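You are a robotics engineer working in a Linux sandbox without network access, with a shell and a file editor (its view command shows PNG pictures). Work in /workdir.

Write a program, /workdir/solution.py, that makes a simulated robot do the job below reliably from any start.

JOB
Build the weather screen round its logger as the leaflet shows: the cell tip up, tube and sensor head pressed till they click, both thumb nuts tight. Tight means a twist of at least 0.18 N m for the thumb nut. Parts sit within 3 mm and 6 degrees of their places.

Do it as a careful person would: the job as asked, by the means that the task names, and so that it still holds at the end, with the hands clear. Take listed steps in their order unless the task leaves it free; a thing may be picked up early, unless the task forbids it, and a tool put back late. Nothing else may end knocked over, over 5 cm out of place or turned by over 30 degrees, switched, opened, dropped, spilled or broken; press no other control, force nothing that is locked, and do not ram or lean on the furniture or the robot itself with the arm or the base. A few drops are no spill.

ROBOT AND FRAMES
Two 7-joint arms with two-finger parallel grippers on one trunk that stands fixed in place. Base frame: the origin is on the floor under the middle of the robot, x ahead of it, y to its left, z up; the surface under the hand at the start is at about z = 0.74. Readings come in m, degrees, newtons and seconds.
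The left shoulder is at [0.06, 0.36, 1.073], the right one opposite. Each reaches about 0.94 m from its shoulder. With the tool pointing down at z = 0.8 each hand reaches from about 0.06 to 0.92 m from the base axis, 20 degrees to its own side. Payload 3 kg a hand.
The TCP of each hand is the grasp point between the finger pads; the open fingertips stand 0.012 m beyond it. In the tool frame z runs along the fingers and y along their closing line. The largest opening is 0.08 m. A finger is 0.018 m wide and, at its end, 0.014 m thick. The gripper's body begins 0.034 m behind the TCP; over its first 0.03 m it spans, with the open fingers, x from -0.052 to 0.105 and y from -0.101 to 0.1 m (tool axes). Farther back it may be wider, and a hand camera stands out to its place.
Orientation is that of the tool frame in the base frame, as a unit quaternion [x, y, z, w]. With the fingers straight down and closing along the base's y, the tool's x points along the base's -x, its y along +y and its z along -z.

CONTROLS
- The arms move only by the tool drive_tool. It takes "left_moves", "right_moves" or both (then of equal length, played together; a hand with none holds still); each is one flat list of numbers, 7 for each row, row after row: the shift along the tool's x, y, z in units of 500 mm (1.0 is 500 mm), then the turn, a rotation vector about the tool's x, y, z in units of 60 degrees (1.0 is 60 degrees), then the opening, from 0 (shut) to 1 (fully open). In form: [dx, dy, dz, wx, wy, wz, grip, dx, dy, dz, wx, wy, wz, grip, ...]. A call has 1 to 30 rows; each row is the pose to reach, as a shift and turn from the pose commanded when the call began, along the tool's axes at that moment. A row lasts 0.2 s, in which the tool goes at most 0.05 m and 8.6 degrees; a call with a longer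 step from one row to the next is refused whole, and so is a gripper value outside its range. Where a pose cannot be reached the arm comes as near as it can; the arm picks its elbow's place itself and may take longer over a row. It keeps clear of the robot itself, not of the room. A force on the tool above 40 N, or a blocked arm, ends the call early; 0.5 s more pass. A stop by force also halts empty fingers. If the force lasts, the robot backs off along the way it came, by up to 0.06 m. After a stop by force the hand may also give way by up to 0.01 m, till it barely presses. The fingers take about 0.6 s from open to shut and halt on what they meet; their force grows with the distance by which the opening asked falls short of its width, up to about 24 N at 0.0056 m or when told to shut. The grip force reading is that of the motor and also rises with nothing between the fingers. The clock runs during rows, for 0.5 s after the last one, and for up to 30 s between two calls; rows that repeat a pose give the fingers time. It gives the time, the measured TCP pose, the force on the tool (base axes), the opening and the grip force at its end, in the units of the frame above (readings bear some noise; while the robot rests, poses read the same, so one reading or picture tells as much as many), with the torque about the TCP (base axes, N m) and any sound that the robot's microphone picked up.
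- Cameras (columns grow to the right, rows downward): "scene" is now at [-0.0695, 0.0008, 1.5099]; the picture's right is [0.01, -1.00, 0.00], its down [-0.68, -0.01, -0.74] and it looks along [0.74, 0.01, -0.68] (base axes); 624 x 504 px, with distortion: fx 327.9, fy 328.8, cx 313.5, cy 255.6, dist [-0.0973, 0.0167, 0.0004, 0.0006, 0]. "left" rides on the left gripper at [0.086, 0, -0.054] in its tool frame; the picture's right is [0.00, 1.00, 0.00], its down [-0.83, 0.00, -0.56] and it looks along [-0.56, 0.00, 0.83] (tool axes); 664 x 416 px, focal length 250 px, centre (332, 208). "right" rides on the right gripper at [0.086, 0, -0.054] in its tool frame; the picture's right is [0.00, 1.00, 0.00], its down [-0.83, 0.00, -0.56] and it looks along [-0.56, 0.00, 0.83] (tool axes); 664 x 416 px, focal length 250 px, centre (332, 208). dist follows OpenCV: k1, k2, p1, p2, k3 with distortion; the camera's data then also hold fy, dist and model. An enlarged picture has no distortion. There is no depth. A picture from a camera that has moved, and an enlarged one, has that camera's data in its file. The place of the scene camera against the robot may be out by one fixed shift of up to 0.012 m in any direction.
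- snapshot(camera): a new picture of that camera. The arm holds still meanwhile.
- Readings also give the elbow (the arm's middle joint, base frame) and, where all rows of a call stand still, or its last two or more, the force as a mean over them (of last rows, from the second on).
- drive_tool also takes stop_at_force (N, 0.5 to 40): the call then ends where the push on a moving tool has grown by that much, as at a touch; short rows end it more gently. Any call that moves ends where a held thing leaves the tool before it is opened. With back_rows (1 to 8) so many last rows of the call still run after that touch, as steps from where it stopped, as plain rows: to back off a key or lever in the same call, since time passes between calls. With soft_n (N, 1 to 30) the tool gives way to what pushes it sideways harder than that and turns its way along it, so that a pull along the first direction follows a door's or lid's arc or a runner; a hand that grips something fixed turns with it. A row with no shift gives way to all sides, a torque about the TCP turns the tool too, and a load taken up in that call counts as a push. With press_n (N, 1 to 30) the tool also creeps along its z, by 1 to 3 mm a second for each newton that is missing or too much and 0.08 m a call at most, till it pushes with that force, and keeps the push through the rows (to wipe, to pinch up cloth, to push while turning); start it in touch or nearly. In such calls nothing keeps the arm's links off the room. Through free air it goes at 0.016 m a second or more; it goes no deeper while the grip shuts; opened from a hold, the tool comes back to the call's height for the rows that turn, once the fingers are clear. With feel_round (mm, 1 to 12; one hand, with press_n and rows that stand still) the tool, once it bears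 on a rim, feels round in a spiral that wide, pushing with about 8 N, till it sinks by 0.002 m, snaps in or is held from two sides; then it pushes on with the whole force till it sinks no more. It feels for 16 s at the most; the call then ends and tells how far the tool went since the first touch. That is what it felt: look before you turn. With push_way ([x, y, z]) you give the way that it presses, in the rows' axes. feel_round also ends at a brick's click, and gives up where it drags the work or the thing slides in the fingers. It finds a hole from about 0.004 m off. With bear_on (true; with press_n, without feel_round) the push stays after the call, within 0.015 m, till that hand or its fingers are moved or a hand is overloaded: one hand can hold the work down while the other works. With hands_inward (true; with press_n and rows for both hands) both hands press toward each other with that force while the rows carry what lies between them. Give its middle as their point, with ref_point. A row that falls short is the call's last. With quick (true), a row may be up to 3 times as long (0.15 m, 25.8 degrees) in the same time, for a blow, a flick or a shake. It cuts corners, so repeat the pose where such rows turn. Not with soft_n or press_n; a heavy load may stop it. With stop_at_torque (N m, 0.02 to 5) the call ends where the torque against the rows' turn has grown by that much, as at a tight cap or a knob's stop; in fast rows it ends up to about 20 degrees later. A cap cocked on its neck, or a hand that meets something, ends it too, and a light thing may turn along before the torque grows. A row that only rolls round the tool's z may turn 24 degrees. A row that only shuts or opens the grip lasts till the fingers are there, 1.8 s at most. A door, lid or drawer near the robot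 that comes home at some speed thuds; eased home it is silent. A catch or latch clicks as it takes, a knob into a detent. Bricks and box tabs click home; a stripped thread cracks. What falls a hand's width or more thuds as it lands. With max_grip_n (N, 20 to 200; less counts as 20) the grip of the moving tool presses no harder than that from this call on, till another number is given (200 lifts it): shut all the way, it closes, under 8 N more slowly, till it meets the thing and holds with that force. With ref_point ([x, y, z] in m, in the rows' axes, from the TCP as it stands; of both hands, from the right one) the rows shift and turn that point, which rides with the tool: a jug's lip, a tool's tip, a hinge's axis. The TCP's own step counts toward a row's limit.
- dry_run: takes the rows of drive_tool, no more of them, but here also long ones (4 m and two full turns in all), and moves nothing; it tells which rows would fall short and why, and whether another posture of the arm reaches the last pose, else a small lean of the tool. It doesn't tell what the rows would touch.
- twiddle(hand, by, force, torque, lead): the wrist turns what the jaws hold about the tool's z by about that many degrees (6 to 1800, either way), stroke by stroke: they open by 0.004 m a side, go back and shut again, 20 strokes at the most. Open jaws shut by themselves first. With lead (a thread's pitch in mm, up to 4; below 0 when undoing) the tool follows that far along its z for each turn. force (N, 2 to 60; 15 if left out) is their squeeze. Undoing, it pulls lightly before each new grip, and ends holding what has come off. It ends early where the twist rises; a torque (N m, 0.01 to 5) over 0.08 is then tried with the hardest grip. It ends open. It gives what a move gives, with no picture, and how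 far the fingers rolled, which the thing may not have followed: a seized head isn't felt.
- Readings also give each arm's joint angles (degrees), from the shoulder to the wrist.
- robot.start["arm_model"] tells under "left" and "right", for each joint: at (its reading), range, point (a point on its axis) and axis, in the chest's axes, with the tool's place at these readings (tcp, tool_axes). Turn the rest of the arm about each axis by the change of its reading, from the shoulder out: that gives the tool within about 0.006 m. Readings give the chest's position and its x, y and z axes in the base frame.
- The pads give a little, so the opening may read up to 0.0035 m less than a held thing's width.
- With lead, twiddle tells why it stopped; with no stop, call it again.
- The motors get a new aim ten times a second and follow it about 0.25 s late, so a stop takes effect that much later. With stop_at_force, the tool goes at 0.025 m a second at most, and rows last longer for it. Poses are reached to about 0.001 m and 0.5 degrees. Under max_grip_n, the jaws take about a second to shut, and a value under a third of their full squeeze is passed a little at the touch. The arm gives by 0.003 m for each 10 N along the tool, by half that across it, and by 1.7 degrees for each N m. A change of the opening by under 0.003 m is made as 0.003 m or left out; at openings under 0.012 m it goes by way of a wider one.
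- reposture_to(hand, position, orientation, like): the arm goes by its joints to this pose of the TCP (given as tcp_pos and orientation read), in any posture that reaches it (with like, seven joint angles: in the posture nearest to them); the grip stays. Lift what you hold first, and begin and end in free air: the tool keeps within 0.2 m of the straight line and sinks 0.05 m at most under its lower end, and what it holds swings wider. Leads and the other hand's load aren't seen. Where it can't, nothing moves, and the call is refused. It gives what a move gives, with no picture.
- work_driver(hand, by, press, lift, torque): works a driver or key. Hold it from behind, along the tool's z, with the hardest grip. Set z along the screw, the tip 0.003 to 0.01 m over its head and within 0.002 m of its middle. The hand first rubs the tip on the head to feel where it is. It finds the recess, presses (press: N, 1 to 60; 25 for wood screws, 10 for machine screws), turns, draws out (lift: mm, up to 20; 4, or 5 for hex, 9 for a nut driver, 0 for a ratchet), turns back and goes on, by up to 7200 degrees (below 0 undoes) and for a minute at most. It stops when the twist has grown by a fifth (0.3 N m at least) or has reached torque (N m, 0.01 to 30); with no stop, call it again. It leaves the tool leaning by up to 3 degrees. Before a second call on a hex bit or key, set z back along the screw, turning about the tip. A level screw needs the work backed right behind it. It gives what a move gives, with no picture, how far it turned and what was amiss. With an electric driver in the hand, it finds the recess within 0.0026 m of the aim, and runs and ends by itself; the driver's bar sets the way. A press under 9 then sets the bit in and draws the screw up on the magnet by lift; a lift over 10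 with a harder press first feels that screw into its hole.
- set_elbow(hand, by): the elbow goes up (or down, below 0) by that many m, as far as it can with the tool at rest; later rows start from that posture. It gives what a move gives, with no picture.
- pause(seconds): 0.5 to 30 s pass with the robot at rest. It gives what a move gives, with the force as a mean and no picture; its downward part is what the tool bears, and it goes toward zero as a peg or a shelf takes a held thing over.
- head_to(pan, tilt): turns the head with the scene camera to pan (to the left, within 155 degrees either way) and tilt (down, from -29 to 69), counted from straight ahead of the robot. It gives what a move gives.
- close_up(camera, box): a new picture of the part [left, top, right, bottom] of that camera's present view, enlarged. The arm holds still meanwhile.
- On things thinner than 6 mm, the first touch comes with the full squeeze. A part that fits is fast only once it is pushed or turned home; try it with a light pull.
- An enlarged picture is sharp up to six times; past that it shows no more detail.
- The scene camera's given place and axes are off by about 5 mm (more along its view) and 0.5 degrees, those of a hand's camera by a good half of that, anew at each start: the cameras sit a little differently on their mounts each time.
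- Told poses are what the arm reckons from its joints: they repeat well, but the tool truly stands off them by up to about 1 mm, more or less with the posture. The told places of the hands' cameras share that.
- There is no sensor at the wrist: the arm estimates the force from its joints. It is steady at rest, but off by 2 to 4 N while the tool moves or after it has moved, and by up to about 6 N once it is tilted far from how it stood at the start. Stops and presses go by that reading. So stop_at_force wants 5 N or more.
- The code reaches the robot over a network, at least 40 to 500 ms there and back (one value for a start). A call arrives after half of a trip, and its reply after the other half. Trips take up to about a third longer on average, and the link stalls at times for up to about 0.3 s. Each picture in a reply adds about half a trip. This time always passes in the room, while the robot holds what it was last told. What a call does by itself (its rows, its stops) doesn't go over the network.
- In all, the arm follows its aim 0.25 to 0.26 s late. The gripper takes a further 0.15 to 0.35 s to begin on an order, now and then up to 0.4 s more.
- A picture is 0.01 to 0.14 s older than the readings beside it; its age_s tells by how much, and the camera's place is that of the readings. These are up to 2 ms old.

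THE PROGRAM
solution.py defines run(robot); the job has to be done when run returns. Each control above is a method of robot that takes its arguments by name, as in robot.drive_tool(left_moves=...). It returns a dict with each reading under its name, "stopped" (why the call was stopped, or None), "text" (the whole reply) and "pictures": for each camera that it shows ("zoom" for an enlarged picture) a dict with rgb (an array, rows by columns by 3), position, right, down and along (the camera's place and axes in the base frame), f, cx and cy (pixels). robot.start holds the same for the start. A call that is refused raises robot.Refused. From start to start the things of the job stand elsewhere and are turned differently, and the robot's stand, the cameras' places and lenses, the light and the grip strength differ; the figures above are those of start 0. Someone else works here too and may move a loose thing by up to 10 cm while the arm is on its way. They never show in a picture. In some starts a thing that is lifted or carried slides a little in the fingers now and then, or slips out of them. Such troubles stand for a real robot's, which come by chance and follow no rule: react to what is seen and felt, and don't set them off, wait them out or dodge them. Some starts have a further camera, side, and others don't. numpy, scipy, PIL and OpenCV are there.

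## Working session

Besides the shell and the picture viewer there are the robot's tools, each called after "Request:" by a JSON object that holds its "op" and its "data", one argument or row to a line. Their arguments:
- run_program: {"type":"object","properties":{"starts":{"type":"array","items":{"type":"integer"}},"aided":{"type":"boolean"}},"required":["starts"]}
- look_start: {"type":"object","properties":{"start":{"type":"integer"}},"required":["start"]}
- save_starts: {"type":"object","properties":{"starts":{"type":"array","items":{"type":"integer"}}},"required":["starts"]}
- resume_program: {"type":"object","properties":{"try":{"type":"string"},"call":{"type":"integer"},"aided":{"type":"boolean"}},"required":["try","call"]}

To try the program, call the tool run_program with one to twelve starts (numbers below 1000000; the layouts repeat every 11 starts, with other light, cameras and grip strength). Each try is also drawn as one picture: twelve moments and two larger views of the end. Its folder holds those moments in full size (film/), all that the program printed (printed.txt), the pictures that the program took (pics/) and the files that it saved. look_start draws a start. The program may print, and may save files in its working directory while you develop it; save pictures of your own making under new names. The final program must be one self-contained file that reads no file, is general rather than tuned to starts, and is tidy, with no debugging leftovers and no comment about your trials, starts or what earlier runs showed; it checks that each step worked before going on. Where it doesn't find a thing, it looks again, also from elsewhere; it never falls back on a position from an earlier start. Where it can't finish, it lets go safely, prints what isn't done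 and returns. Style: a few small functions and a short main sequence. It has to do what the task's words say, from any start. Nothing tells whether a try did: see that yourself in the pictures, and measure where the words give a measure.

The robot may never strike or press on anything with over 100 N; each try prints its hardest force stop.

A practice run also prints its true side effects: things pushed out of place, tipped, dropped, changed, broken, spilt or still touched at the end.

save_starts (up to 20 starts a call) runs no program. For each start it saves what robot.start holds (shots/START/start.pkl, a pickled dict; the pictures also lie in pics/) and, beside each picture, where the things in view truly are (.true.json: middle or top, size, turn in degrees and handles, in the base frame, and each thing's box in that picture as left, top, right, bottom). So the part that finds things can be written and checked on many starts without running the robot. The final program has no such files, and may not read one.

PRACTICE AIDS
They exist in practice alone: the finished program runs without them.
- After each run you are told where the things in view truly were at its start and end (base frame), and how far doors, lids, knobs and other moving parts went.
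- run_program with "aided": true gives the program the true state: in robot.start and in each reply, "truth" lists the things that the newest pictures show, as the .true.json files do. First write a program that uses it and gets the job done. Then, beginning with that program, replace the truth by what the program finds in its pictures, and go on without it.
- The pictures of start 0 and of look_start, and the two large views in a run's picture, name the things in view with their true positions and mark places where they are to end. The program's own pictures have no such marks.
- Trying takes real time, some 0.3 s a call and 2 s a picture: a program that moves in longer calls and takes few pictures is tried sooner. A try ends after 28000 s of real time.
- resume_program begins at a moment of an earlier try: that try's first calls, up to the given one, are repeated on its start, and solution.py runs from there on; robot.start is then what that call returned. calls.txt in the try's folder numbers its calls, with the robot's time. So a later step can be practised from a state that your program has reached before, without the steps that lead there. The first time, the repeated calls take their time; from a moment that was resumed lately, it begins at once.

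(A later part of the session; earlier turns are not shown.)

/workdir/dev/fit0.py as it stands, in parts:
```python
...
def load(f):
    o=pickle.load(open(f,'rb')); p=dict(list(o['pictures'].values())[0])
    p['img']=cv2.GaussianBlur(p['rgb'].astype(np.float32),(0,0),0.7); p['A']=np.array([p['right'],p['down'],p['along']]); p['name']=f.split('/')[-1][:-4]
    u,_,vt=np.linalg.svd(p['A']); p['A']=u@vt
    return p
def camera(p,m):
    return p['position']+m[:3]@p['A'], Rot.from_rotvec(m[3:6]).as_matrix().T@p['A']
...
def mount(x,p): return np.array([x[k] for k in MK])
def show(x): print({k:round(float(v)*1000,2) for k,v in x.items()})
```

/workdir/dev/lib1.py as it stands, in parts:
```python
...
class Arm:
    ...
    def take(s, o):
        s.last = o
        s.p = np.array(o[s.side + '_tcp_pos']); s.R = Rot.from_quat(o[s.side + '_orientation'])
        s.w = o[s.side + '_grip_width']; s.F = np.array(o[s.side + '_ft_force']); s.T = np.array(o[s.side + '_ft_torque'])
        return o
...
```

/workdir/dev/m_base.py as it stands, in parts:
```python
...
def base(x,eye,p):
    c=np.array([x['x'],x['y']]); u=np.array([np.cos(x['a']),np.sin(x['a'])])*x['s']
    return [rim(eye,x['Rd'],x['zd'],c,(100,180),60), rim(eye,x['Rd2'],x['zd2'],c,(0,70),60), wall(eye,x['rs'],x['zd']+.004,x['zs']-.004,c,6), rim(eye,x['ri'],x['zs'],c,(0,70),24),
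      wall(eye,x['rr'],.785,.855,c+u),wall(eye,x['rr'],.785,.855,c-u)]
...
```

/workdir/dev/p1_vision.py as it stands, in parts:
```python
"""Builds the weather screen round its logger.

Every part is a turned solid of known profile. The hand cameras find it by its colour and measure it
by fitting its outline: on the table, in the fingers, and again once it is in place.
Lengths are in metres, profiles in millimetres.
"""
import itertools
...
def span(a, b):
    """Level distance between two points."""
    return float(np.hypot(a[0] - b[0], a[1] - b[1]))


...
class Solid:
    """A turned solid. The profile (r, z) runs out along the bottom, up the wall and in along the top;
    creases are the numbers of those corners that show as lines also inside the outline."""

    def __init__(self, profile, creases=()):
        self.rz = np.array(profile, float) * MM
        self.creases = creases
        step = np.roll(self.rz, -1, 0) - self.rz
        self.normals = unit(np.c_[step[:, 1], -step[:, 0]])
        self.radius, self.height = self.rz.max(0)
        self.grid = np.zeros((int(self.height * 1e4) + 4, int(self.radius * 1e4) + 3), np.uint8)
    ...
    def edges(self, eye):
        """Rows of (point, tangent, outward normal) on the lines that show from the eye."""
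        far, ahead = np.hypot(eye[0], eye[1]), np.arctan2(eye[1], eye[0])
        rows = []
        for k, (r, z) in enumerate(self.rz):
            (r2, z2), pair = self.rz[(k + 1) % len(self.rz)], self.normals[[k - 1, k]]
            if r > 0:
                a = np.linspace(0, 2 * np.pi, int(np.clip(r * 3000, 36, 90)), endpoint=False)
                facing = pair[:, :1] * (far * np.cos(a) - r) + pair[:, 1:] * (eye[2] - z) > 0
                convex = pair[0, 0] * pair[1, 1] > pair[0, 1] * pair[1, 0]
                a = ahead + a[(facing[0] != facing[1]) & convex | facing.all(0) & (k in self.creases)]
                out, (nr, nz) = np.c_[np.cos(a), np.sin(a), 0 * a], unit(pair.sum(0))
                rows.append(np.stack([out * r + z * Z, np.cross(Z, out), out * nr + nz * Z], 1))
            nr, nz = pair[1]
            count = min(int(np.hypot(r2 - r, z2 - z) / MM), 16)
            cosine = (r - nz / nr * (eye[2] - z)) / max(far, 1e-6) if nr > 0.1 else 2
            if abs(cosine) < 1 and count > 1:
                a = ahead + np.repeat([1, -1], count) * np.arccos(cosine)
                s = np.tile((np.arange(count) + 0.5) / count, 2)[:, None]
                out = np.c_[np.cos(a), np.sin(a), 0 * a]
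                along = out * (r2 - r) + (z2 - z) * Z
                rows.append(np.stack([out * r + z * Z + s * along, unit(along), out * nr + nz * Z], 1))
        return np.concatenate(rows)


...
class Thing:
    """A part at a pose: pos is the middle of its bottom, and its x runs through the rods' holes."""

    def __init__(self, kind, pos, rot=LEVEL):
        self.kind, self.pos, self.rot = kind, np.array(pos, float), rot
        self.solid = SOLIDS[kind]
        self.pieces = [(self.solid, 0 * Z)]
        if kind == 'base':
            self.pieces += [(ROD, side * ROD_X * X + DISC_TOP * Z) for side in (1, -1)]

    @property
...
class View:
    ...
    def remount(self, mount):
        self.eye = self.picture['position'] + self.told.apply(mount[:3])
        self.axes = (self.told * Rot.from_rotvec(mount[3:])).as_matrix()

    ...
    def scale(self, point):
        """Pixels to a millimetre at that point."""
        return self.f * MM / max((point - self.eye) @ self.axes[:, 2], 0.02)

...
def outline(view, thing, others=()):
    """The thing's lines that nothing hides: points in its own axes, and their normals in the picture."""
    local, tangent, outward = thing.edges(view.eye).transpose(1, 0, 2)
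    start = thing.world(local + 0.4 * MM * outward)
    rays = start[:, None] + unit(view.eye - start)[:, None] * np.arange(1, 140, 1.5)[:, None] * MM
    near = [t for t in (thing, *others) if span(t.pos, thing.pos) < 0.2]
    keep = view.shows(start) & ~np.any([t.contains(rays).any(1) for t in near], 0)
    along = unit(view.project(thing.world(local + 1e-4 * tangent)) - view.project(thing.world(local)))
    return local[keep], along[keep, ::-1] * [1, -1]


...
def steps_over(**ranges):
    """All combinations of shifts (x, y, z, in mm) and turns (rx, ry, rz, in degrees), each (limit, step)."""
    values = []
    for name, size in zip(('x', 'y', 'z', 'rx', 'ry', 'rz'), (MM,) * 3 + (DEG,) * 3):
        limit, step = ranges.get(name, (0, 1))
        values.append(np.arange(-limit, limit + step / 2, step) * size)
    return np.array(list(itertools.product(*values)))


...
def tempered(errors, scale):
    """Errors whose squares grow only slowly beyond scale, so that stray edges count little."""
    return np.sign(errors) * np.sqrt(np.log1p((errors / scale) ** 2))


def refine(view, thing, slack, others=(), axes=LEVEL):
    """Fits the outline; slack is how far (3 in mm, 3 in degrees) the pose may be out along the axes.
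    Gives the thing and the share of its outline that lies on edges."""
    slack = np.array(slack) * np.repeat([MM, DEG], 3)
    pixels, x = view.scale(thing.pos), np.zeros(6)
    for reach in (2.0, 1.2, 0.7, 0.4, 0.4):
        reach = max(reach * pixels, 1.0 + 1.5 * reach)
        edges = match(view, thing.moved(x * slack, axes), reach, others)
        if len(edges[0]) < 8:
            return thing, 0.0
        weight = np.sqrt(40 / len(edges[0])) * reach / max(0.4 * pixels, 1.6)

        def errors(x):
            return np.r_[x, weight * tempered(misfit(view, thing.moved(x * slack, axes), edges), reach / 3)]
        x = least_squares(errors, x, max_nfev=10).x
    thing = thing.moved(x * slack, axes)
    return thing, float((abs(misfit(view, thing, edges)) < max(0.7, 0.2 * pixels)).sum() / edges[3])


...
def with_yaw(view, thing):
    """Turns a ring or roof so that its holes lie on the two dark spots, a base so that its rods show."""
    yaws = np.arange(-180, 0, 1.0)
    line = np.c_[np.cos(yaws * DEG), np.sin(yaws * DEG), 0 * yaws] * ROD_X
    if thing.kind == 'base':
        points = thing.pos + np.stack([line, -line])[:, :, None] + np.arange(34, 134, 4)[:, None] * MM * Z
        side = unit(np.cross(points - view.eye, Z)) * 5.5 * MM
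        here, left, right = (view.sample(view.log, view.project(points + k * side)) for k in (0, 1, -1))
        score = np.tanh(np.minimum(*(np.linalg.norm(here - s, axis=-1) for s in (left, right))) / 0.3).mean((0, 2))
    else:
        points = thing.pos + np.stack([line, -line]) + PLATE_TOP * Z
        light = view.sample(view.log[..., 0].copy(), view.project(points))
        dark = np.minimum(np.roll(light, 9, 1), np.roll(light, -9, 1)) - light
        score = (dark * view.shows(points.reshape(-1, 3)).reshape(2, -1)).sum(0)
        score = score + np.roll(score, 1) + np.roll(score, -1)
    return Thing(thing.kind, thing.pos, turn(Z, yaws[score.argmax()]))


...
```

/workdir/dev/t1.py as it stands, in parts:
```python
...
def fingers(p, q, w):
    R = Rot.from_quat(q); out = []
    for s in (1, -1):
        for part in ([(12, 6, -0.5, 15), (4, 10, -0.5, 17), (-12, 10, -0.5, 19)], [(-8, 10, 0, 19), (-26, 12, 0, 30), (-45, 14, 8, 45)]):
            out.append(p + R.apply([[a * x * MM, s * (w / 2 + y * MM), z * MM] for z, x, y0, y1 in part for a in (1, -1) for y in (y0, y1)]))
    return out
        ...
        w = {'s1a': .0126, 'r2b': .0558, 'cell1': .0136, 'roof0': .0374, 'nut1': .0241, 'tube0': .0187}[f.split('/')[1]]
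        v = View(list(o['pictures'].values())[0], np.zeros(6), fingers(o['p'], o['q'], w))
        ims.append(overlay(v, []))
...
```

View /workdir/tmp/b.png

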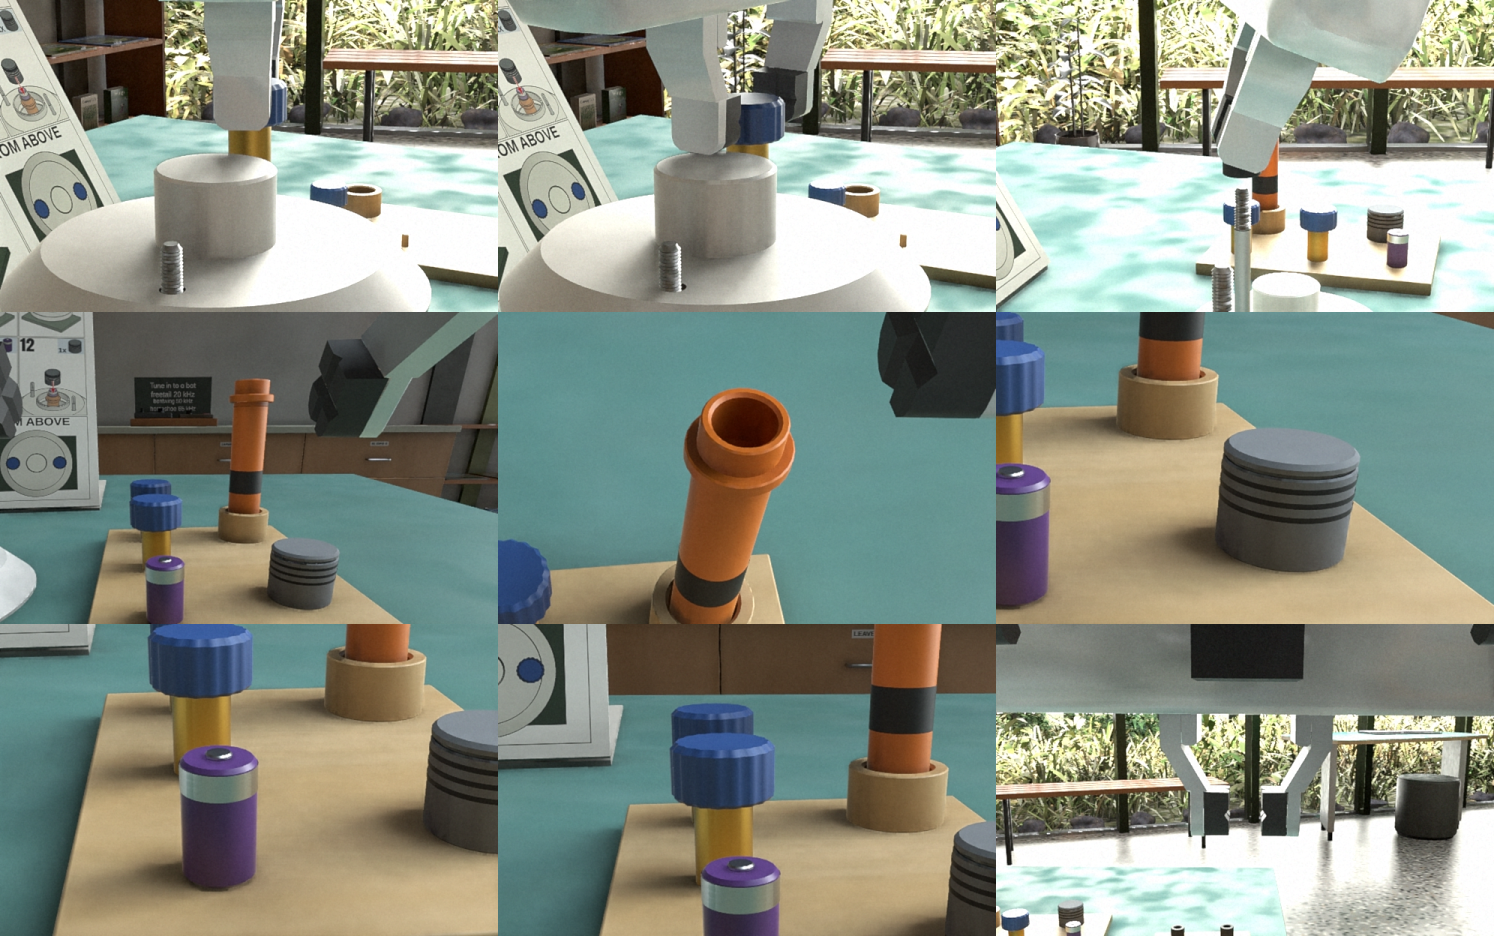

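```bash
cd /workdir && cat > dev/a_parts.py <<'EOF'
"""Builds the weather screen round its logger.

Every part is a turned solid of known profile. The hand cameras find it by its colour and measure it
by fitting its outline: on the table, in the fingers, and again once it is in place. While one hand
sets a part, the other watches from the side. Lengths are in metres, tables in millimetres.
"""
import itertools
from collections import namedtuple

import cv2
import numpy as np
from scipy.optimize import least_squares
from scipy.spatial.transform import Rotation as Rot

MM = 0.001
DEG = np.pi / 180
X, Y, Z = np.eye(3)
LEVEL = Rot.identity()


class Setback(Exception):
    """A step did not work out."""


def unit(v):
    return v / np.maximum(np.linalg.norm(v, axis=-1, keepdims=True), 1e-12)


def turn(axis, degrees):
    return Rot.from_rotvec(axis * degrees * DEG)


def heading(v):
    return np.arctan2(v[1], v[0]) / DEG


def span(a, b):
    """Level distance between two points."""
    return float(np.hypot(a[0] - b[0], a[1] - b[1]))


def half_turn(degrees):
    """The same line's angle, between -90 and 90 degrees."""
    return (degrees + 90) % 180 - 90


# ---------------------------------------------------------------- the parts

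class Solid:
    """A turned solid. The profile (r, z) runs out along the bottom, up the wall and in along the top;
    creases are the numbers of those corners that show as lines also inside the outline."""

    def __init__(self, profile, creases=()):
        self.rz = np.array(profile, float) * MM
        self.creases = creases
        step = np.roll(self.rz, -1, 0) - self.rz
        self.normals = unit(np.c_[step[:, 1], -step[:, 0]])
        self.radius, self.height = self.rz.max(0)
        self.grid = np.zeros((int(self.height * 1e4) + 4, int(self.radius * 1e4) + 3), np.uint8)
        cv2.fillPoly(self.grid, [np.rint(self.rz * 1e4 + [0, 1]).astype(np.int32)], 1)

    def contains(self, p):
        row = np.clip(p[..., 2] * 1e4 + 1.5, 0, self.grid.shape[0] - 1).astype(int)
        col = np.clip(np.hypot(p[..., 0], p[..., 1]) * 1e4, 0, self.grid.shape[1] - 1).astype(int)
        return self.grid[row, col] > 0

    def edges(self, eye):
        """Rows of (point, tangent, outward normal) on the lines that show from the eye."""
        far, ahead = np.hypot(eye[0], eye[1]), np.arctan2(eye[1], eye[0])
        rows = []
        for k, (r, z) in enumerate(self.rz):
            (r2, z2), pair = self.rz[(k + 1) % len(self.rz)], self.normals[[k - 1, k]]
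            if r > 0:
                a = np.linspace(0, 2 * np.pi, int(np.clip(r * 5000, 16, 90)), endpoint=False)
                facing = pair[:, :1] * (far * np.cos(a) - r) + pair[:, 1:] * (eye[2] - z) > 0
                convex = pair[0, 0] * pair[1, 1] > pair[0, 1] * pair[1, 0]
                a = ahead + a[(facing[0] != facing[1]) & convex | facing.all(0) & (k in self.creases)]
                out, (nr, nz) = np.c_[np.cos(a), np.sin(a), 0 * a], unit(pair.sum(0))
                rows.append(np.stack([out * r + z * Z, np.cross(Z, out), out * nr + nz * Z], 1))
            nr, nz = pair[1]
            count = min(int(np.hypot(r2 - r, z2 - z) / MM), 50)
            cosine = (r - nz / nr * (eye[2] - z)) / max(far, 1e-6) if nr > 0.1 else 2
            if abs(cosine) < 1 and count > 1:
                a = ahead + np.repeat([1, -1], count) * np.arccos(cosine)
                s = np.tile((np.arange(count) + 0.5) / count, 2)[:, None]
                out = np.c_[np.cos(a), np.sin(a), 0 * a]
                along = out * (r2 - r) + (z2 - z) * Z
                rows.append(np.stack([out * r + z * Z + s * along, unit(along), out * nr + nz * Z], 1))
        return np.concatenate(rows)


TABLE, BOARD = 0.74, 9 * MM
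ROD_X, ROD_TOP, DISC_TOP, PLATE_TOP = 43 * MM, 136.5 * MM, 31 * MM, 14.6 * MM
SKIRT = [(53, 12.2), (65, 0), (67.6, 0), (67.6, 1), (54.2, 14.6)]
ROD = Solid([(0, 0), (3, 0), (3, 104), (1.9, 105.5), (0, 105.5)])
SOLIDS = {
    'base': Solid([(0, 28.3), (56, 28.3), (56, 31), (15, 31), (15, 52.5), (10.7, 52.5), (10.7, 31), (0, 31)]),
    'ring': Solid([(25.7, 12.2)] + SKIRT + [(28.6, 14.6), (28.6, 23.4), (25.7, 23.4)], creases=(5,)),
    'roof': Solid([(0, 12.2)] + SKIRT + [(19.2, 14.6), (19.2, 38), (0, 38)], creases=(5,)),
    'spacer': Solid([(3.4, 0), (6.5, 0), (7, 0.5), (7, 15.5), (6.5, 16), (3.4, 16)]),
    'tube': Solid([(0, 0), (9, 0), (10, 1), (10, 83), (12.4, 83), (12.4, 87.3), (10, 87.3), (10, 95), (0, 95)]),
    'cell': Solid([(0, 0), (6.5, 0), (7.25, 0.8), (7.25, 23.3), (6.2, 24.3), (0, 24.3)]),
    'head': Solid([(0, 0), (13, 0), (13.4, 0.4), (13.4, 22.2), (12.4, 23.2), (0, 23.2)]),
    'nut': Solid([(0, 0), (7.5, 0), (7.5, 23.4), (12.2, 23.4), (12.8, 24), (12.8, 36), (11.8, 37), (0, 37)]),
}
# What sets a part off from its ground: weights on log(red, green, blue), the least such contrast,
# and the height (mm) at which it shows best.
INK = {
    'base': ([1, 0, 0], 0.3, 31), 'ring': ([1, 0, 0], 0.15, 12), 'roof': ([1, 0, 0], 0.15, 12),
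    'spacer': ([-0.4, -0.6, 0], 0.4, 10), 'head': ([0, -1, 0], 0.1, 15), 'cell': ([0.5, -1, 0.5], 0.12, 15),
    'tube': ([1, -0.5, -0.5], 0.2, 85), 'nut': ([-0.5, -0.5, 1], 0.25, 32),
}
# How a part is held, in mm: the TCP's height over its bottom, the width between the fingers, and how much
# wider they open to take it and to leave it.
Grip = namedtuple('Grip', 'height width take leave')
GRIPS = {
    'spacer': Grip(18, 14, 18, 5), 'ring': Grip(30.3, 57, 20, 10), 'roof': Grip(39, 38.5, 22, 8),
    'tube': Grip(102, 20, 20, 9), 'cell': Grip(29.3, 14.5, 18, 9), 'head': Grip(25, 27, 18, 9),
    'nut': Grip(37, 25.5, 15, 10),
}
# The leaflet, in mm from the middle of the base's bottom: each part's place along the rods' line, the
# height of its bottom when it is home, and the height of its bottom when it begins to go on.
Step = namedtuple('Step', 'kind x home mouth')
STOREY = 18.3


def spacers(storey):
    return [Step('spacer', x, 31 + STOREY * storey, 136.5) for x in (-43, 43)]


LEAFLET = [step for k in range(4) for step in spacers(k) + [Step('ring', 0, 35 + STOREY * k, 124.3)]]
LEAFLET += [Step('tube', 0, 30.7, 52.5), Step('cell', 0, 111, 125.7), Step('head', 0, 117.5, 135.3)]
LEAFLET += spacers(4) + [Step('roof', 0, 35 + STOREY * 4, 124.3)]
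LEAFLET += [Step('nut', x, 129, 136.5) for x in (-43, 43)]


class Thing:
    """A part at a pose: pos is the middle of its bottom, and its x runs through the rods' holes.
    Its pieces are solids at their offsets; the base gains one for each part that is put on."""

    def __init__(self, kind, pos, rot=LEVEL, pieces=None):
        self.kind, self.pos, self.rot, self.solid = kind, np.array(pos, float), rot, SOLIDS[kind]
        rods = [(ROD, side * ROD_X * X + DISC_TOP * Z) for side in (1, -1) if kind == 'base']
        self.pieces = pieces or [(self.solid, 0 * Z)] + rods
        self.wide = kind in ('base', 'ring', 'roof')

    @property
    def axis(self):
        return self.rot.apply(Z)

    @property
    def yaw(self):
        return heading(self.rot.apply(X))

    @property
    def pivot(self):
        """The point just under its top, about which it would turn in the fingers."""
        return self.world((self.solid.height - 4 * MM) * Z)

    def world(self, local):
        return self.pos + local @ self.rot.as_matrix().T

    def local(self, points):
        return (points - self.pos) @ self.rot.as_matrix()

    def at(self, pos, rot):
        return Thing(self.kind, pos, rot, self.pieces)

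    def moved(self, step, axes=LEVEL):
        """Shifted by step[:3] and turned about its pivot by step[3:], both along the given axes."""
        spin = Rot.from_rotvec(axes.apply(step[3:]))
        return self.at(self.pivot + axes.apply(step[:3]) + spin.apply(self.pos - self.pivot), spin * self.rot)

    def contains(self, points):
        local = self.local(points)
        return np.any([solid.contains(local - at) for solid, at in self.pieces], 0)

    def edges(self, eye):
        rows = [solid.edges(self.local(eye) - at) + [at, 0 * Z, 0 * Z] for solid, at in self.pieces]
        if self.kind in ('ring', 'roof'):
            a = np.linspace(0, 2 * np.pi, 24, endpoint=False)
            out = np.c_[np.cos(a), np.sin(a), 0 * a]
            rows += [np.stack([out * 3.35 * MM + [x, 0, PLATE_TOP], np.cross(Z, out), 0 * out + Z], 1)
                     for x in (ROD_X, -ROD_X)]
        return np.concatenate(rows)


EOF
cat > dev/b_seeing.py <<'EOF'
# ---------------------------------------------------------------- seeing

class View:
    """A hand camera's picture. mount is how that camera sits off its told place (shift, turn);
    hands are the (position, orientation, boxes) of what stands in its way."""

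    def __init__(self, picture, mount, hands):
        self.picture, self.hands, self.f = picture, hands, picture['f']
        self.centre = np.array([picture['cx'], picture['cy']]) - 0.5
        self.image = cv2.GaussianBlur(picture['rgb'].astype(np.float32), (0, 0), 0.7)
        self.log = np.log(self.image + 10)
        self.told = Rot.from_matrix(np.array([picture[k] for k in ('right', 'down', 'along')]).T)
        self.remount(mount)

    def remount(self, mount):
        self.eye = self.picture['position'] + self.told.apply(mount[:3])
        self.axes = (self.told * Rot.from_rotvec(mount[3:])).as_matrix()

    def project(self, points):
        q = (points - self.eye) @ self.axes
        return q[..., :2] / np.maximum(q[..., 2:], 0.005) * self.f + self.centre

    def scale(self, point):
        """Pixels to a millimetre at that point."""
        return self.f * MM / max((point - self.eye) @ self.axes[:, 2], 0.02)

    def frames(self, uv):
        return ((uv > 3) & (uv < np.array(self.image.shape[1::-1]) - 4)).all(-1)

    def shows(self, points):
        """Whether the points lie in the picture, with no hand in front of them."""
        shown = self.frames(self.project(points))
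        for pos, rot, boxes in self.hands:
            eye, rays = rot.inv().apply(self.eye - pos), (points - self.eye) @ rot.as_matrix() + 1e-9
            for low, high in boxes:
                a, b = (low - eye) / rays, (high - eye) / rays
                enter, leave = np.minimum(a, b).max(-1), np.maximum(a, b).min(-1)
                shown &= (enter > leave) | (enter < 0) | (enter > 1)
        return shown


def sample(image, uv):
    grid = uv.astype(np.float32).reshape(-1, uv.shape[-2], 2)
    values = cv2.remap(image, grid, None, cv2.INTER_LINEAR, borderMode=cv2.BORDER_REPLICATE)
    return values.reshape(uv.shape[:-1] + image.shape[2:])


def outline(view, thing, others=()):
    """The thing's lines that nothing hides: points in its own axes, and their normals in the picture."""
    local, tangent, outward = thing.edges(view.eye).transpose(1, 0, 2)
    start = thing.world(local + 0.4 * MM * outward)
    keep = view.shows(start)
    rays = start[keep, None] + unit(view.eye - start[keep])[:, None] * np.arange(1, 140, 1.5)[:, None] * MM
    near = [t for t in (thing, *others) if span(t.pos, thing.pos) < 0.2]
    keep[keep] = ~np.any([t.contains(rays).any(1) for t in near], 0)
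    along = unit(view.project(thing.world(local + 1e-4 * tangent)) - view.project(thing.world(local)))
    return local[keep], along[keep, ::-1] * [1, -1]


def steps_over(**ranges):
    """All combinations of shifts (x, y, z, in mm) and turns (rx, ry, rz, in degrees), each (limit, step)."""
    values = []
    for name, size in zip(('x', 'y', 'z', 'rx', 'ry', 'rz'), (MM,) * 3 + (DEG,) * 3):
        limit, step = ranges.get(name, (0, 1))
        values.append(np.arange(-limit, limit + step / 2, step) * size)
    return np.array(list(itertools.product(*values)))


def search(views, thing, steps, coarse, others=(), axes=LEVEL):
    """Of the given steps (shift, turn), the one that lays the thing's outline best on the pictures."""
    spins = Rot.from_rotvec(axes.apply(steps[:, 3:])).as_matrix().transpose(0, 2, 1)
    pivots = (thing.pivot + axes.apply(steps[:, :3]))[:, None]
    score = -0.03 * ((steps / (steps.max(0) + 1e-9)) ** 2).sum(1)
    for view in views:
        local, normal = (a[::1 + len(a) // 250] for a in outline(view, thing, others))
        if len(local) > 7:
            uv = view.project((thing.world(local) - thing.pivot) @ spins + pivots)
            width = max(1.0, 0.7 * coarse * view.scale(thing.pivot))
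            smooth = cv2.GaussianBlur(view.log, (0, 0), width / 2)
            change = np.linalg.norm(sample(smooth, uv + width * normal) - sample(smooth, uv - width * normal), axis=-1)
            score += (np.tanh(change / 0.5) * view.frames(uv)).mean(1)
    return thing.moved(steps[score.argmax()], axes)


def match(view, thing, lines, reach):
    """The picture's edges within reach pixels of the thing's lines, as (point, normal, pixel)."""
    local, normal = lines
    uv, s = view.project(thing.world(local)), np.arange(-reach - 1.5, reach + 1.6, 0.5)
    across = uv[:, None] + s[:, None] * normal[:, None]
    beside = (normal[:, ::-1] * [1, -1])[:, None]
    colour = np.mean([sample(view.image, across + k * beside) for k in (-1.5, 0, 1.5)], 0)
    slope, s = np.linalg.norm(colour[:, 4:] - colour[:, :-4], axis=2), s[3:-3]
    before, here, after = slope[:, :-2], slope[:, 1:-1], slope[:, 2:]
    peaks = here * (here >= before) * (here >= after) * (here > 9)
    pick = np.arange(len(uv)), (peaks * np.exp(-(s / reach) ** 2)).argmax(1)
    bend = np.minimum(before[pick] - 2 * here[pick] + after[pick], -1e-6)
    offset = s[pick[1]] + 0.25 * (before[pick] - after[pick]) / bend
    found = (peaks[pick] > 0) & view.frames(uv)
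    return local[found], normal[found], (uv + offset[:, None] * normal)[found]


def misfit(view, thing, edges):
    local, normal, seen = edges
    return ((view.project(thing.world(local)) - seen) * normal).sum(1)


def tempered(errors, scale):
    """Errors whose squares grow only slowly beyond scale, so that stray edges count little."""
    return np.sign(errors) * np.sqrt(np.log1p((errors / scale) ** 2))


def refine(views, thing, slack, others=(), axes=LEVEL):
    """Fits the outline; slack is how far (3 in mm, 3 in degrees) the pose may be out along the axes.
    Gives the thing and the share of its outline that lies on edges."""
    slack, x = np.array(slack) * np.repeat([MM, DEG], 3), np.zeros(6)
    sights = [(v, outline(v, thing, others), v.scale(thing.pivot)) for v in views]
    sights = [sight for sight in sights if len(sight[1][0]) > 11]
    if not sights:
        return thing, 0.0
    for mm in (2.0, 1.2, 0.7, 0.4, 0.4):
        reaches = [max(mm * pixels, 1 + 1.5 * mm) for _, _, pixels in sights]
        found = [(view, match(view, thing.moved(x * slack, axes), lines, reach), reach, len(lines[0]))
                 for (view, lines, _), reach in zip(sights, reaches)]

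        def errors(x):
            trial = thing.moved(x * slack, axes)
            return np.concatenate([x] + [tempered(misfit(view, trial, edges), reach / 3) * mm * np.sqrt(250 / count)
                                         for view, edges, reach, count in found])
        x = least_squares(errors, x, max_nfev=10).x
    thing = thing.moved(x * slack, axes)
    return thing, np.mean([(abs(misfit(view, thing, edges)) < reach / 2).sum() / count
                           for view, edges, reach, count in found])


def blobs(view, kind, ground):
    """Places on the ground, at that height, where the picture has the colour and size of the kind."""
    weights, least, height = INK[kind]
    radius = SOLIDS[kind].radius
    middle = view.eye + view.axes[:, 2] * (ground - view.eye[2]) / view.axes[2, 2]
    offsets = np.arange(-0.3, 0.3, radius / 5)
    plane = np.stack(np.meshgrid(middle[0] + offsets, middle[1] + offsets, [ground + height * MM]), -1)[:, :, 0]
    smooth = cv2.GaussianBlur(view.log @ np.float32(weights), (0, 0), view.scale(middle) * radius / MM / 10)
    ink, seen = sample(smooth, view.project(plane)), np.float32(view.shows(plane))
    r = np.hypot(*np.mgrid[-8:9, -8:9]) / 5

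    def mean(kernel):
        kernel = np.float32(kernel / kernel.sum())
        cover = cv2.filter2D(seen, -1, kernel)
        return cv2.filter2D(ink * seen, -1, kernel) / np.maximum(cover, 0.01), cover
    (inner, cover), (outer, _) = mean((r < 0.9) & (r >= 0.4 * (radius > 0.03))), mean((r > 1.15) & (r < 1.6))
    contrast = (inner - outer) * (cover > 0.8)
    peaks = (contrast >= cv2.dilate(contrast, np.ones((9, 9)))) & (contrast > least)
    return plane[peaks][np.argsort(-contrast[peaks])] - height * MM * Z


def with_yaw(view, thing):
    """Turns a ring or roof so that its holes lie on the two dark spots, a base so that its rods show."""
    yaws = np.arange(-180, 0, 1.0)
    line = np.c_[np.cos(yaws * DEG), np.sin(yaws * DEG), 0 * yaws] * ROD_X
    if thing.kind == 'base':
        points = thing.pos + np.stack([line, -line])[:, :, None] + np.arange(34, 134, 4)[:, None] * MM * Z
        side = unit(np.cross(points - view.eye, Z)) * 5.5 * MM
        here, left, right = (sample(view.log, view.project(points + k * side)) for k in (0, 1, -1))
        score = np.tanh(np.minimum(*(np.linalg.norm(here - s, axis=-1) for s in (left, right))) / 0.3).mean((0, 2))
    else:
        points = thing.pos + np.stack([line, -line]) + PLATE_TOP * Z
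        light = sample(view.log, view.project(points))[..., 0].ravel()
        dark = (np.minimum(np.roll(light, 9), np.roll(light, -9)) - light).reshape(2, -1)
        score = (np.maximum(dark, 0) * view.shows(points)).sum(0)
        score = score + np.roll(score, 1) + np.roll(score, -1)
    return thing.at(thing.pos, turn(Z, yaws[score.argmax()]))


def standing(view, thing, others=(), slack=1.0):
    """Measures a part that stands near where it is thought to be, at a height known to slack mm."""
    step = 2 if thing.wide else 1
    thing = search([view], thing, steps_over(x=(10 * step, step), y=(10 * step, step)), step, others)
    if thing.wide:
        thing = with_yaw(view, refine([view], thing, [5, 5, slack, 0, 0, 0], others)[0])
    lean = 1.5 * (thing.kind == 'tube')
    return refine([view], thing, [5, 5, slack, lean, lean, 5 * thing.wide], others)


def calibrate(views, base):
    """How the camera sits on its mount, and where the base is, from views of it from several sides."""
    slack, x = np.array([5, 5, 5, 1, 1, 1, 20, 20, 20, 0, 0, 10]) * np.tile(np.repeat([MM, DEG], 3), 2), np.zeros(12)
    fits = [standing(view, base, slack=5)[0] for view in views]
    for reach in (3.0, 2.0, 1.5):
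        edges = [match(view, fit, outline(view, fit), reach) for view, fit in zip(views, fits)]

        def errors(x, loose=1):
            for view in views:
                view.remount((x * slack)[:6])
            trial = base.moved((x * slack)[6:])
            return np.concatenate([x] + [tempered(misfit(v, trial, e), loose * reach / 3) for v, e in zip(views, edges)])
        x = least_squares(errors, least_squares(errors, x, args=(8,)).x).x
        fits = [base.moved((x * slack)[6:])] * len(views)
    quality = (abs(errors(x)[12:]) < 1).sum() / sum(len(outline(view, fits[0])[0]) for view in views)
    return (x * slack)[:6], fits[0], quality


EOF
cat > dev/c_hands.py <<'EOF'
# ---------------------------------------------------------------- the hands

FULL_OPENING = 80 * MM


def pointing(yaw, pitch):
    """The tool straight down, then pitched forward about its closing line and turned about the upright."""
    return turn(Z, yaw) * turn(Y, -pitch) * turn(Y, 180)


def hand_boxes(width):
    """Fingers, palm and camera as boxes (low corner, high corner) in the tool's axes."""
    y = width / 2 / MM
    finger = np.array([[(-6, y, 4), (6, y + 15, 12)], [(-9.5, y, -12), (9.5, y + 17, 8)],
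                       [(-12, y + 3, -36), (12, y + 30, -12)]])
    body = [[(-35, -102, -160), (35, 102, -35)], [(35, -25, -90), (105, 25, -35)]]
    return np.sort(np.concatenate([finger, finger * [1, -1, 1], body]), axis=1) * MM


def clearance(pos, rot, width, things, ground):
    """How near the hand at that pose comes to the things, or twice as near as it comes to the ground."""
    share = np.array(list(itertools.product(np.linspace(0, 1, 4), np.linspace(0, 1, 9), [1])))
    points = pos + rot.apply(np.concatenate([low + share * (high - low) for low, high in hand_boxes(width)]))
    gap = 2 * (points[:, 2].min() - ground)
    for thing in things:
        for solid, at in thing.pieces if span(thing.pos, pos) < 0.2 else ():
            offset = points - thing.world(at)
            beside, above = np.hypot(offset[:, :1], offset[:, 1:2]) - solid.rz[:, 0], offset[:, 2:] - solid.rz[:, 1]
            gap = min(gap, np.maximum(beside, above).min())
    return gap


class Hand:
    """One arm with its gripper and camera. held is the part in its fingers, in the tool's axes."""

    def __init__(self, robot, side):
        self.robot, self.side, self.sign = robot, side, 1 if side == 'left' else -1
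        self.shoulder = np.array([0.06, 0.36 * self.sign, 1.073])
        self.mount, self.held = np.zeros(6), None
        self.read(robot.start)
        self.opening = self.width
        self.lens = robot.start['pictures'][side]
        self.eye = self.rot.inv().apply(self.lens['position'] - self.pos)
        self.gaze = self.rot.inv() * View(self.lens, self.mount, ()).told

    def read(self, reply):
        self.pos = np.array(reply[self.side + '_tcp_pos'])
        self.rot = Rot.from_quat(reply[self.side + '_orientation'])
        self.width = reply[self.side + '_grip_width']
        return reply

    @property
    def part(self):
        return self.held.at(self.pos + self.rot.apply(self.held.pos), self.rot * self.held.rot)

    @part.setter
    def part(self, thing):
        self.held = thing.at(self.rot.inv().apply(thing.pos - self.pos), self.rot.inv() * thing.rot)

    def spare_reach(self, pos, rot):
        """How much farther the arm could stretch at that pose."""
        wrist = pos - 0.207 * rot.apply(Z) - self.shoulder
        along = wrist @ rot.apply(Z)
        return 0.718 - np.hypot(along, np.sqrt(wrist @ wrist - along ** 2) - 0.088)

    def drive(self, pos=None, rot=None, step=45 * MM, rest=1, **options):
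        """One straight move from the measured pose, with some rows of rest at its end."""
        shift = self.rot.inv().apply(0 * Z if pos is None else pos - self.pos)
        spin = 0 * Z if rot is None else (self.rot.inv() * rot).as_rotvec() / DEG
        count = int(np.clip(np.ceil(max(np.linalg.norm(shift) / step, np.linalg.norm(spin) / 8)), 1, 30 - rest))
        shares = np.minimum(np.arange(1, count + rest + 1) / count, 1)
        rows = [[*shift * s / 0.5, *spin * s / 60, min(self.opening / FULL_OPENING, 1)] for s in shares]
        reply = self.read(self.robot.drive_tool(**{self.side + '_moves': np.ravel(rows).tolist()}, **options))
        if self.held and abs(self.width / MM - GRIPS[self.held.kind].width) > 4:
            raise Setback(f'the {self.held.kind} slipped in the fingers')
        return reply

    def move(self, pos, rot=None, within=2 * MM):
        """Goes through free air till the tool is that near the pose."""
        rot = self.rot if rot is None else rot
        for _ in range(4):
            miss = np.linalg.norm(pos - self.pos) + 0.05 * (rot * self.rot.inv()).magnitude()
            if miss < within:
                return
            stopped = self.drive(pos, rot, rest=2)['stopped']
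        if np.linalg.norm(pos - self.pos) > within + 3 * MM:
            raise Setback(f'the {self.side} hand did not get where it was sent ({stopped})')

    def travel(self, pos, rot, height):
        """Up to the height, across, and down to the pose."""
        if span(pos, self.pos) > 15 * MM or (rot * self.rot.inv()).magnitude() > 8 * DEG:
            self.move(self.pos + max(height - self.pos[2], 0) * Z, within=10 * MM)
            self.move(pos + max(height - pos[2], 0) * Z, rot, within=6 * MM)
        self.move(pos, rot)

    def grip(self, opening):
        self.opening = opening
        self.held = None if opening else self.held
        self.drive(rest=0)

    def viewpoint(self, point, distance, yaw, pitch, raised=0):
        """The pose from which the camera sees the point, that many degrees from its axis toward the fingers."""
        rot = pointing(yaw, pitch)
        ray = (rot * self.gaze * turn(X, -raised)).apply(Z)
        return point - distance * ray - rot.apply(self.eye), rot

    def picture(self, point, field):
        """An enlarged picture that shows about field metres round the point, from top to bottom."""
        q = (self.rot * self.gaze).inv().apply(point - self.pos - self.rot.apply(self.eye)) - self.mount[:3]
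        size = np.array(self.lens['rgb'].shape[1::-1])
        half = size / 2 * np.clip(field * self.lens['f'] / q[2] / size[1], 1 / 6, 0.98)
        middle = np.clip(q[:2] / q[2] * self.lens['f'] + [self.lens['cx'], self.lens['cy']], half, size - half)
        box = np.rint(np.r_[middle - half, middle + half]).astype(int).tolist()
        return self.robot.close_up(camera=self.side, box=box)['pictures']['zoom']


EOF
```

```text
(no output)
```

```bash
cd /workdir && cat > dev/d_job.py <<'EOF'
# ---------------------------------------------------------------- the job

# Spots of the table that a hand looks at, y toward its own side, in the order in which it tries them.
SPOTS = [(0.66, 0.3), (0.87, 0.3), (0.76, 0.0), (0.6, 0.05), (0.9, 0.1), (0.58, 0.45), (0.86, 0.5)]
# Views of the base for calibration: distance, yaw toward the other side, pitch.
ROUND_THE_BASE = [(0.32, 25, 5), (0.23, 70, 5), (0.23, 60, 35), (0.23, -20, 35), (0.25, -20, 5)]


class Job:
    """The two hands, the base with all that is on it, and the loose parts that have been seen."""

    def __init__(self, robot):
        self.robot, self.hands = robot, [Hand(robot, 'right'), Hand(robot, 'left')]
        self.base, self.loose = Thing('base', [0.76, 0, TABLE]), []

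    @property
    def table(self):
        return self.base.pos[2]

    def other(self, hand):
        return self.hands[hand is self.hands[0]]

    def look(self, hand, point, field):
        return View(hand.picture(point, field), hand.mount, [(h.pos, h.rot, hand_boxes(h.width)) for h in self.hands])

    def travel(self, hand, pos, rot):
        top = max(at[2] + solid.height for solid, at in self.base.pieces)
        hanging = max(25, GRIPS[hand.held.kind].height if hand.held else 0) * MM
        hand.travel(pos, rot, self.table + top + hanging + 20 * MM)

    def park(self, hand):
        hand.opening = FULL_OPENING
        self.travel(hand, np.array([0.55, 0.35 * hand.sign, self.table + 0.28]), pointing(0, 0))

    def watch(self, hand):
        """Brings the hand to where it sees the top of the rods from the side, clear of the other."""
        hand.opening = FULL_OPENING
        self.travel(hand, *hand.viewpoint(self.base.world(ROD_TOP * Z), 0.4, -38 * hand.sign, 22, 9))

    def view_of(self, hand, spot):
        point = np.array([spot[0], spot[1] * hand.sign, self.table])
        yaw = heading(point - hand.shoulder)
        hand.opening = FULL_OPENING
        self.travel(hand, *hand.viewpoint(point, 0.37, yaw, -10 if span(point, hand.shoulder) < 0.83 else 0))
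        return self.look(hand, point, 0.3)

    def find_base(self):
        for spot, hand in itertools.product(sorted(SPOTS, key=lambda s: span(s, self.base.pos)), self.hands):
            self.park(self.other(hand))
            view = self.view_of(hand, spot)
            fits = [standing(view, self.base.at(place, LEVEL), slack=5) for place in blobs(view, 'base', self.table)]
            base, quality = max(fits, key=lambda fit: fit[1], default=(None, 0))
            if quality > 0.45:
                self.base = base
                return
        raise Setback('the base was not found')

    def calibrate(self, hand):
        self.park(self.other(hand))
        middle, views = self.base.world(0.07 * Z), []
        for distance, yaw, pitch in ROUND_THE_BASE:
            self.travel(hand, *hand.viewpoint(middle, distance, -hand.sign * yaw, pitch))
            views.append(self.look(hand, middle, 0.19))
        hand.mount, self.base, quality = calibrate(views, self.base)
        if quality < 0.5:
            raise Setback(f'the {hand.side} camera could not be calibrated')
EOF
cat > dev/x_data.py <<'EOF'


def run(robot):
    import pickle
    job = Job(robot); log = []
    look = Job.look
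    def look2(self, hand, point, field):
        v = look(self, hand, point, field); log.append((hand.side, v.picture, hand.mount.copy(), v.hands)); return v
    Job.look = look2
    try:
        job.find_base()
        for hand in job.hands:
            job.calibrate(hand)
            print(hand.side, (hand.mount * 1000).round(1), (job.base.pos * 1000).round(1), round(job.base.yaw, 2))
            for spot in SPOTS[:2]: job.view_of(hand, spot)
        for hand in job.hands:
            job.park(job.other(hand)); job.watch(hand); job.look(hand, job.base.world(0.1 * Z), 0.2)
    finally:
        pickle.dump(log, open('log.pkl', 'wb'))
EOF
cat dev/a_parts.py dev/b_seeing.py dev/c_hands.py dev/d_job.py dev/x_data.py > solution.py
cat > dev/load.py <<'EOF'
for f in ('a_parts', 'b_seeing', 'c_hands', 'd_job'): exec(compile(open(f'/workdir/dev/{f}.py').read(), f, 'exec'))
import pickle, json, glob, time, sys, os
np.set_printoptions(precision=1, suppress=True, linewidth=200)
def overlay(view, things, others=(), sc=1, boxes=False):
    im = cv2.resize(view.picture['rgb'][..., ::-1], None, fx=sc, fy=sc, interpolation=cv2.INTER_CUBIC).copy()
    if boxes:
        for pos, rot, bs in view.hands:
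            for b in bs:
                c = pos + rot.apply(np.array(list(itertools.product(*b.T))))
                if ((c - view.eye) @ view.axes[:, 2]).min() > 0.01:
                    cv2.polylines(im, [cv2.convexHull((view.project(c) * sc).astype(np.int32))], True, (255, 128, 0), 1)
    for k, t in enumerate(things):
        local, n = outline(view, t, list(others) + [o for o in things if o is not t])
        for u, v in view.project(t.world(local)):
            cv2.circle(im, (int(((u + .5) * sc - .5) * 16), int(((v + .5) * sc - .5) * 16)), 14, (0, 160, 0) if t.kind == 'base' else (0, 0, 255), -1, cv2.LINE_AA, 4)
    return cv2.rotate(im, cv2.ROTATE_180)
def label(im, text):
    cv2.rectangle(im, (0, 0), (len(text) * 9, 16), (0, 0, 0), -1); cv2.putText(im, text, (2, 12), 0, 0.45, (0, 255, 255), 1); return im
def sheet(ims, out, cols=3, sc=1):
    H, W = int(416 * sc), int(664 * sc)
    ims = [cv2.resize(i, (W, H), interpolation=cv2.INTER_AREA) for i in ims]
    while len(ims) % cols: ims.append(ims[0] * 0)
    cv2.imwrite(out, np.vstack([np.hstack(ims[i:i + cols]) for i in range(0, len(ims), cols)]))
EOF
cat > dev/t4.py <<'EOF'
exec(open('/workdir/dev/load.py').read())
for side in ('right', 'left'):
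    for pick in (range(8), (6,1,2,4,5)):
        views = []
        for k in pick:
            o = pickle.load(open(f'runs/005_start0/bz_{side}{k}.pkl', 'rb')); b = pickle.load(open(f'runs/005_start0/b_{side}{k}.pkl', 'rb'))
            views.append(View(o['pictures']['zoom'], np.zeros(6), [(b['p'], Rot.from_quat(b['q']), hand_boxes(0.08))]))
        t0 = time.time()
        m, base, q = calibrate(views, Thing('base', [0.766, -0.02, 0.741], turn(Z, -73)))
        print(side, m * 1000, base.pos * 1000, base.yaw, q, time.time() - t0)
EOF
python dev/t4.py
```

```text
right [-0.5 -3.9 -0.4  3.8  1.4  2.5] [763.3 -22.3 740.5] -74.19858143407664 0.6578327444051826 1.0695910453796387
right [-0.2 -3.8 -0.5  4.   0.3  4. ] [763.4 -22.3 740.7] -74.33598421962387 0.7016965127238455 0.6614067554473877
left [ 1.6  0.1 -0.2 -4.1 -3.8  1.5] [763.5 -23.  740.1] -74.52628297787545 0.5776435045317221 1.1056549549102783
left [ 1.6 -0.4  0.  -5.2 -3.7  0.6] [763.6 -22.8 739.8] -74.32546607405125 0.5933037912358444 0.7330622673034668
```

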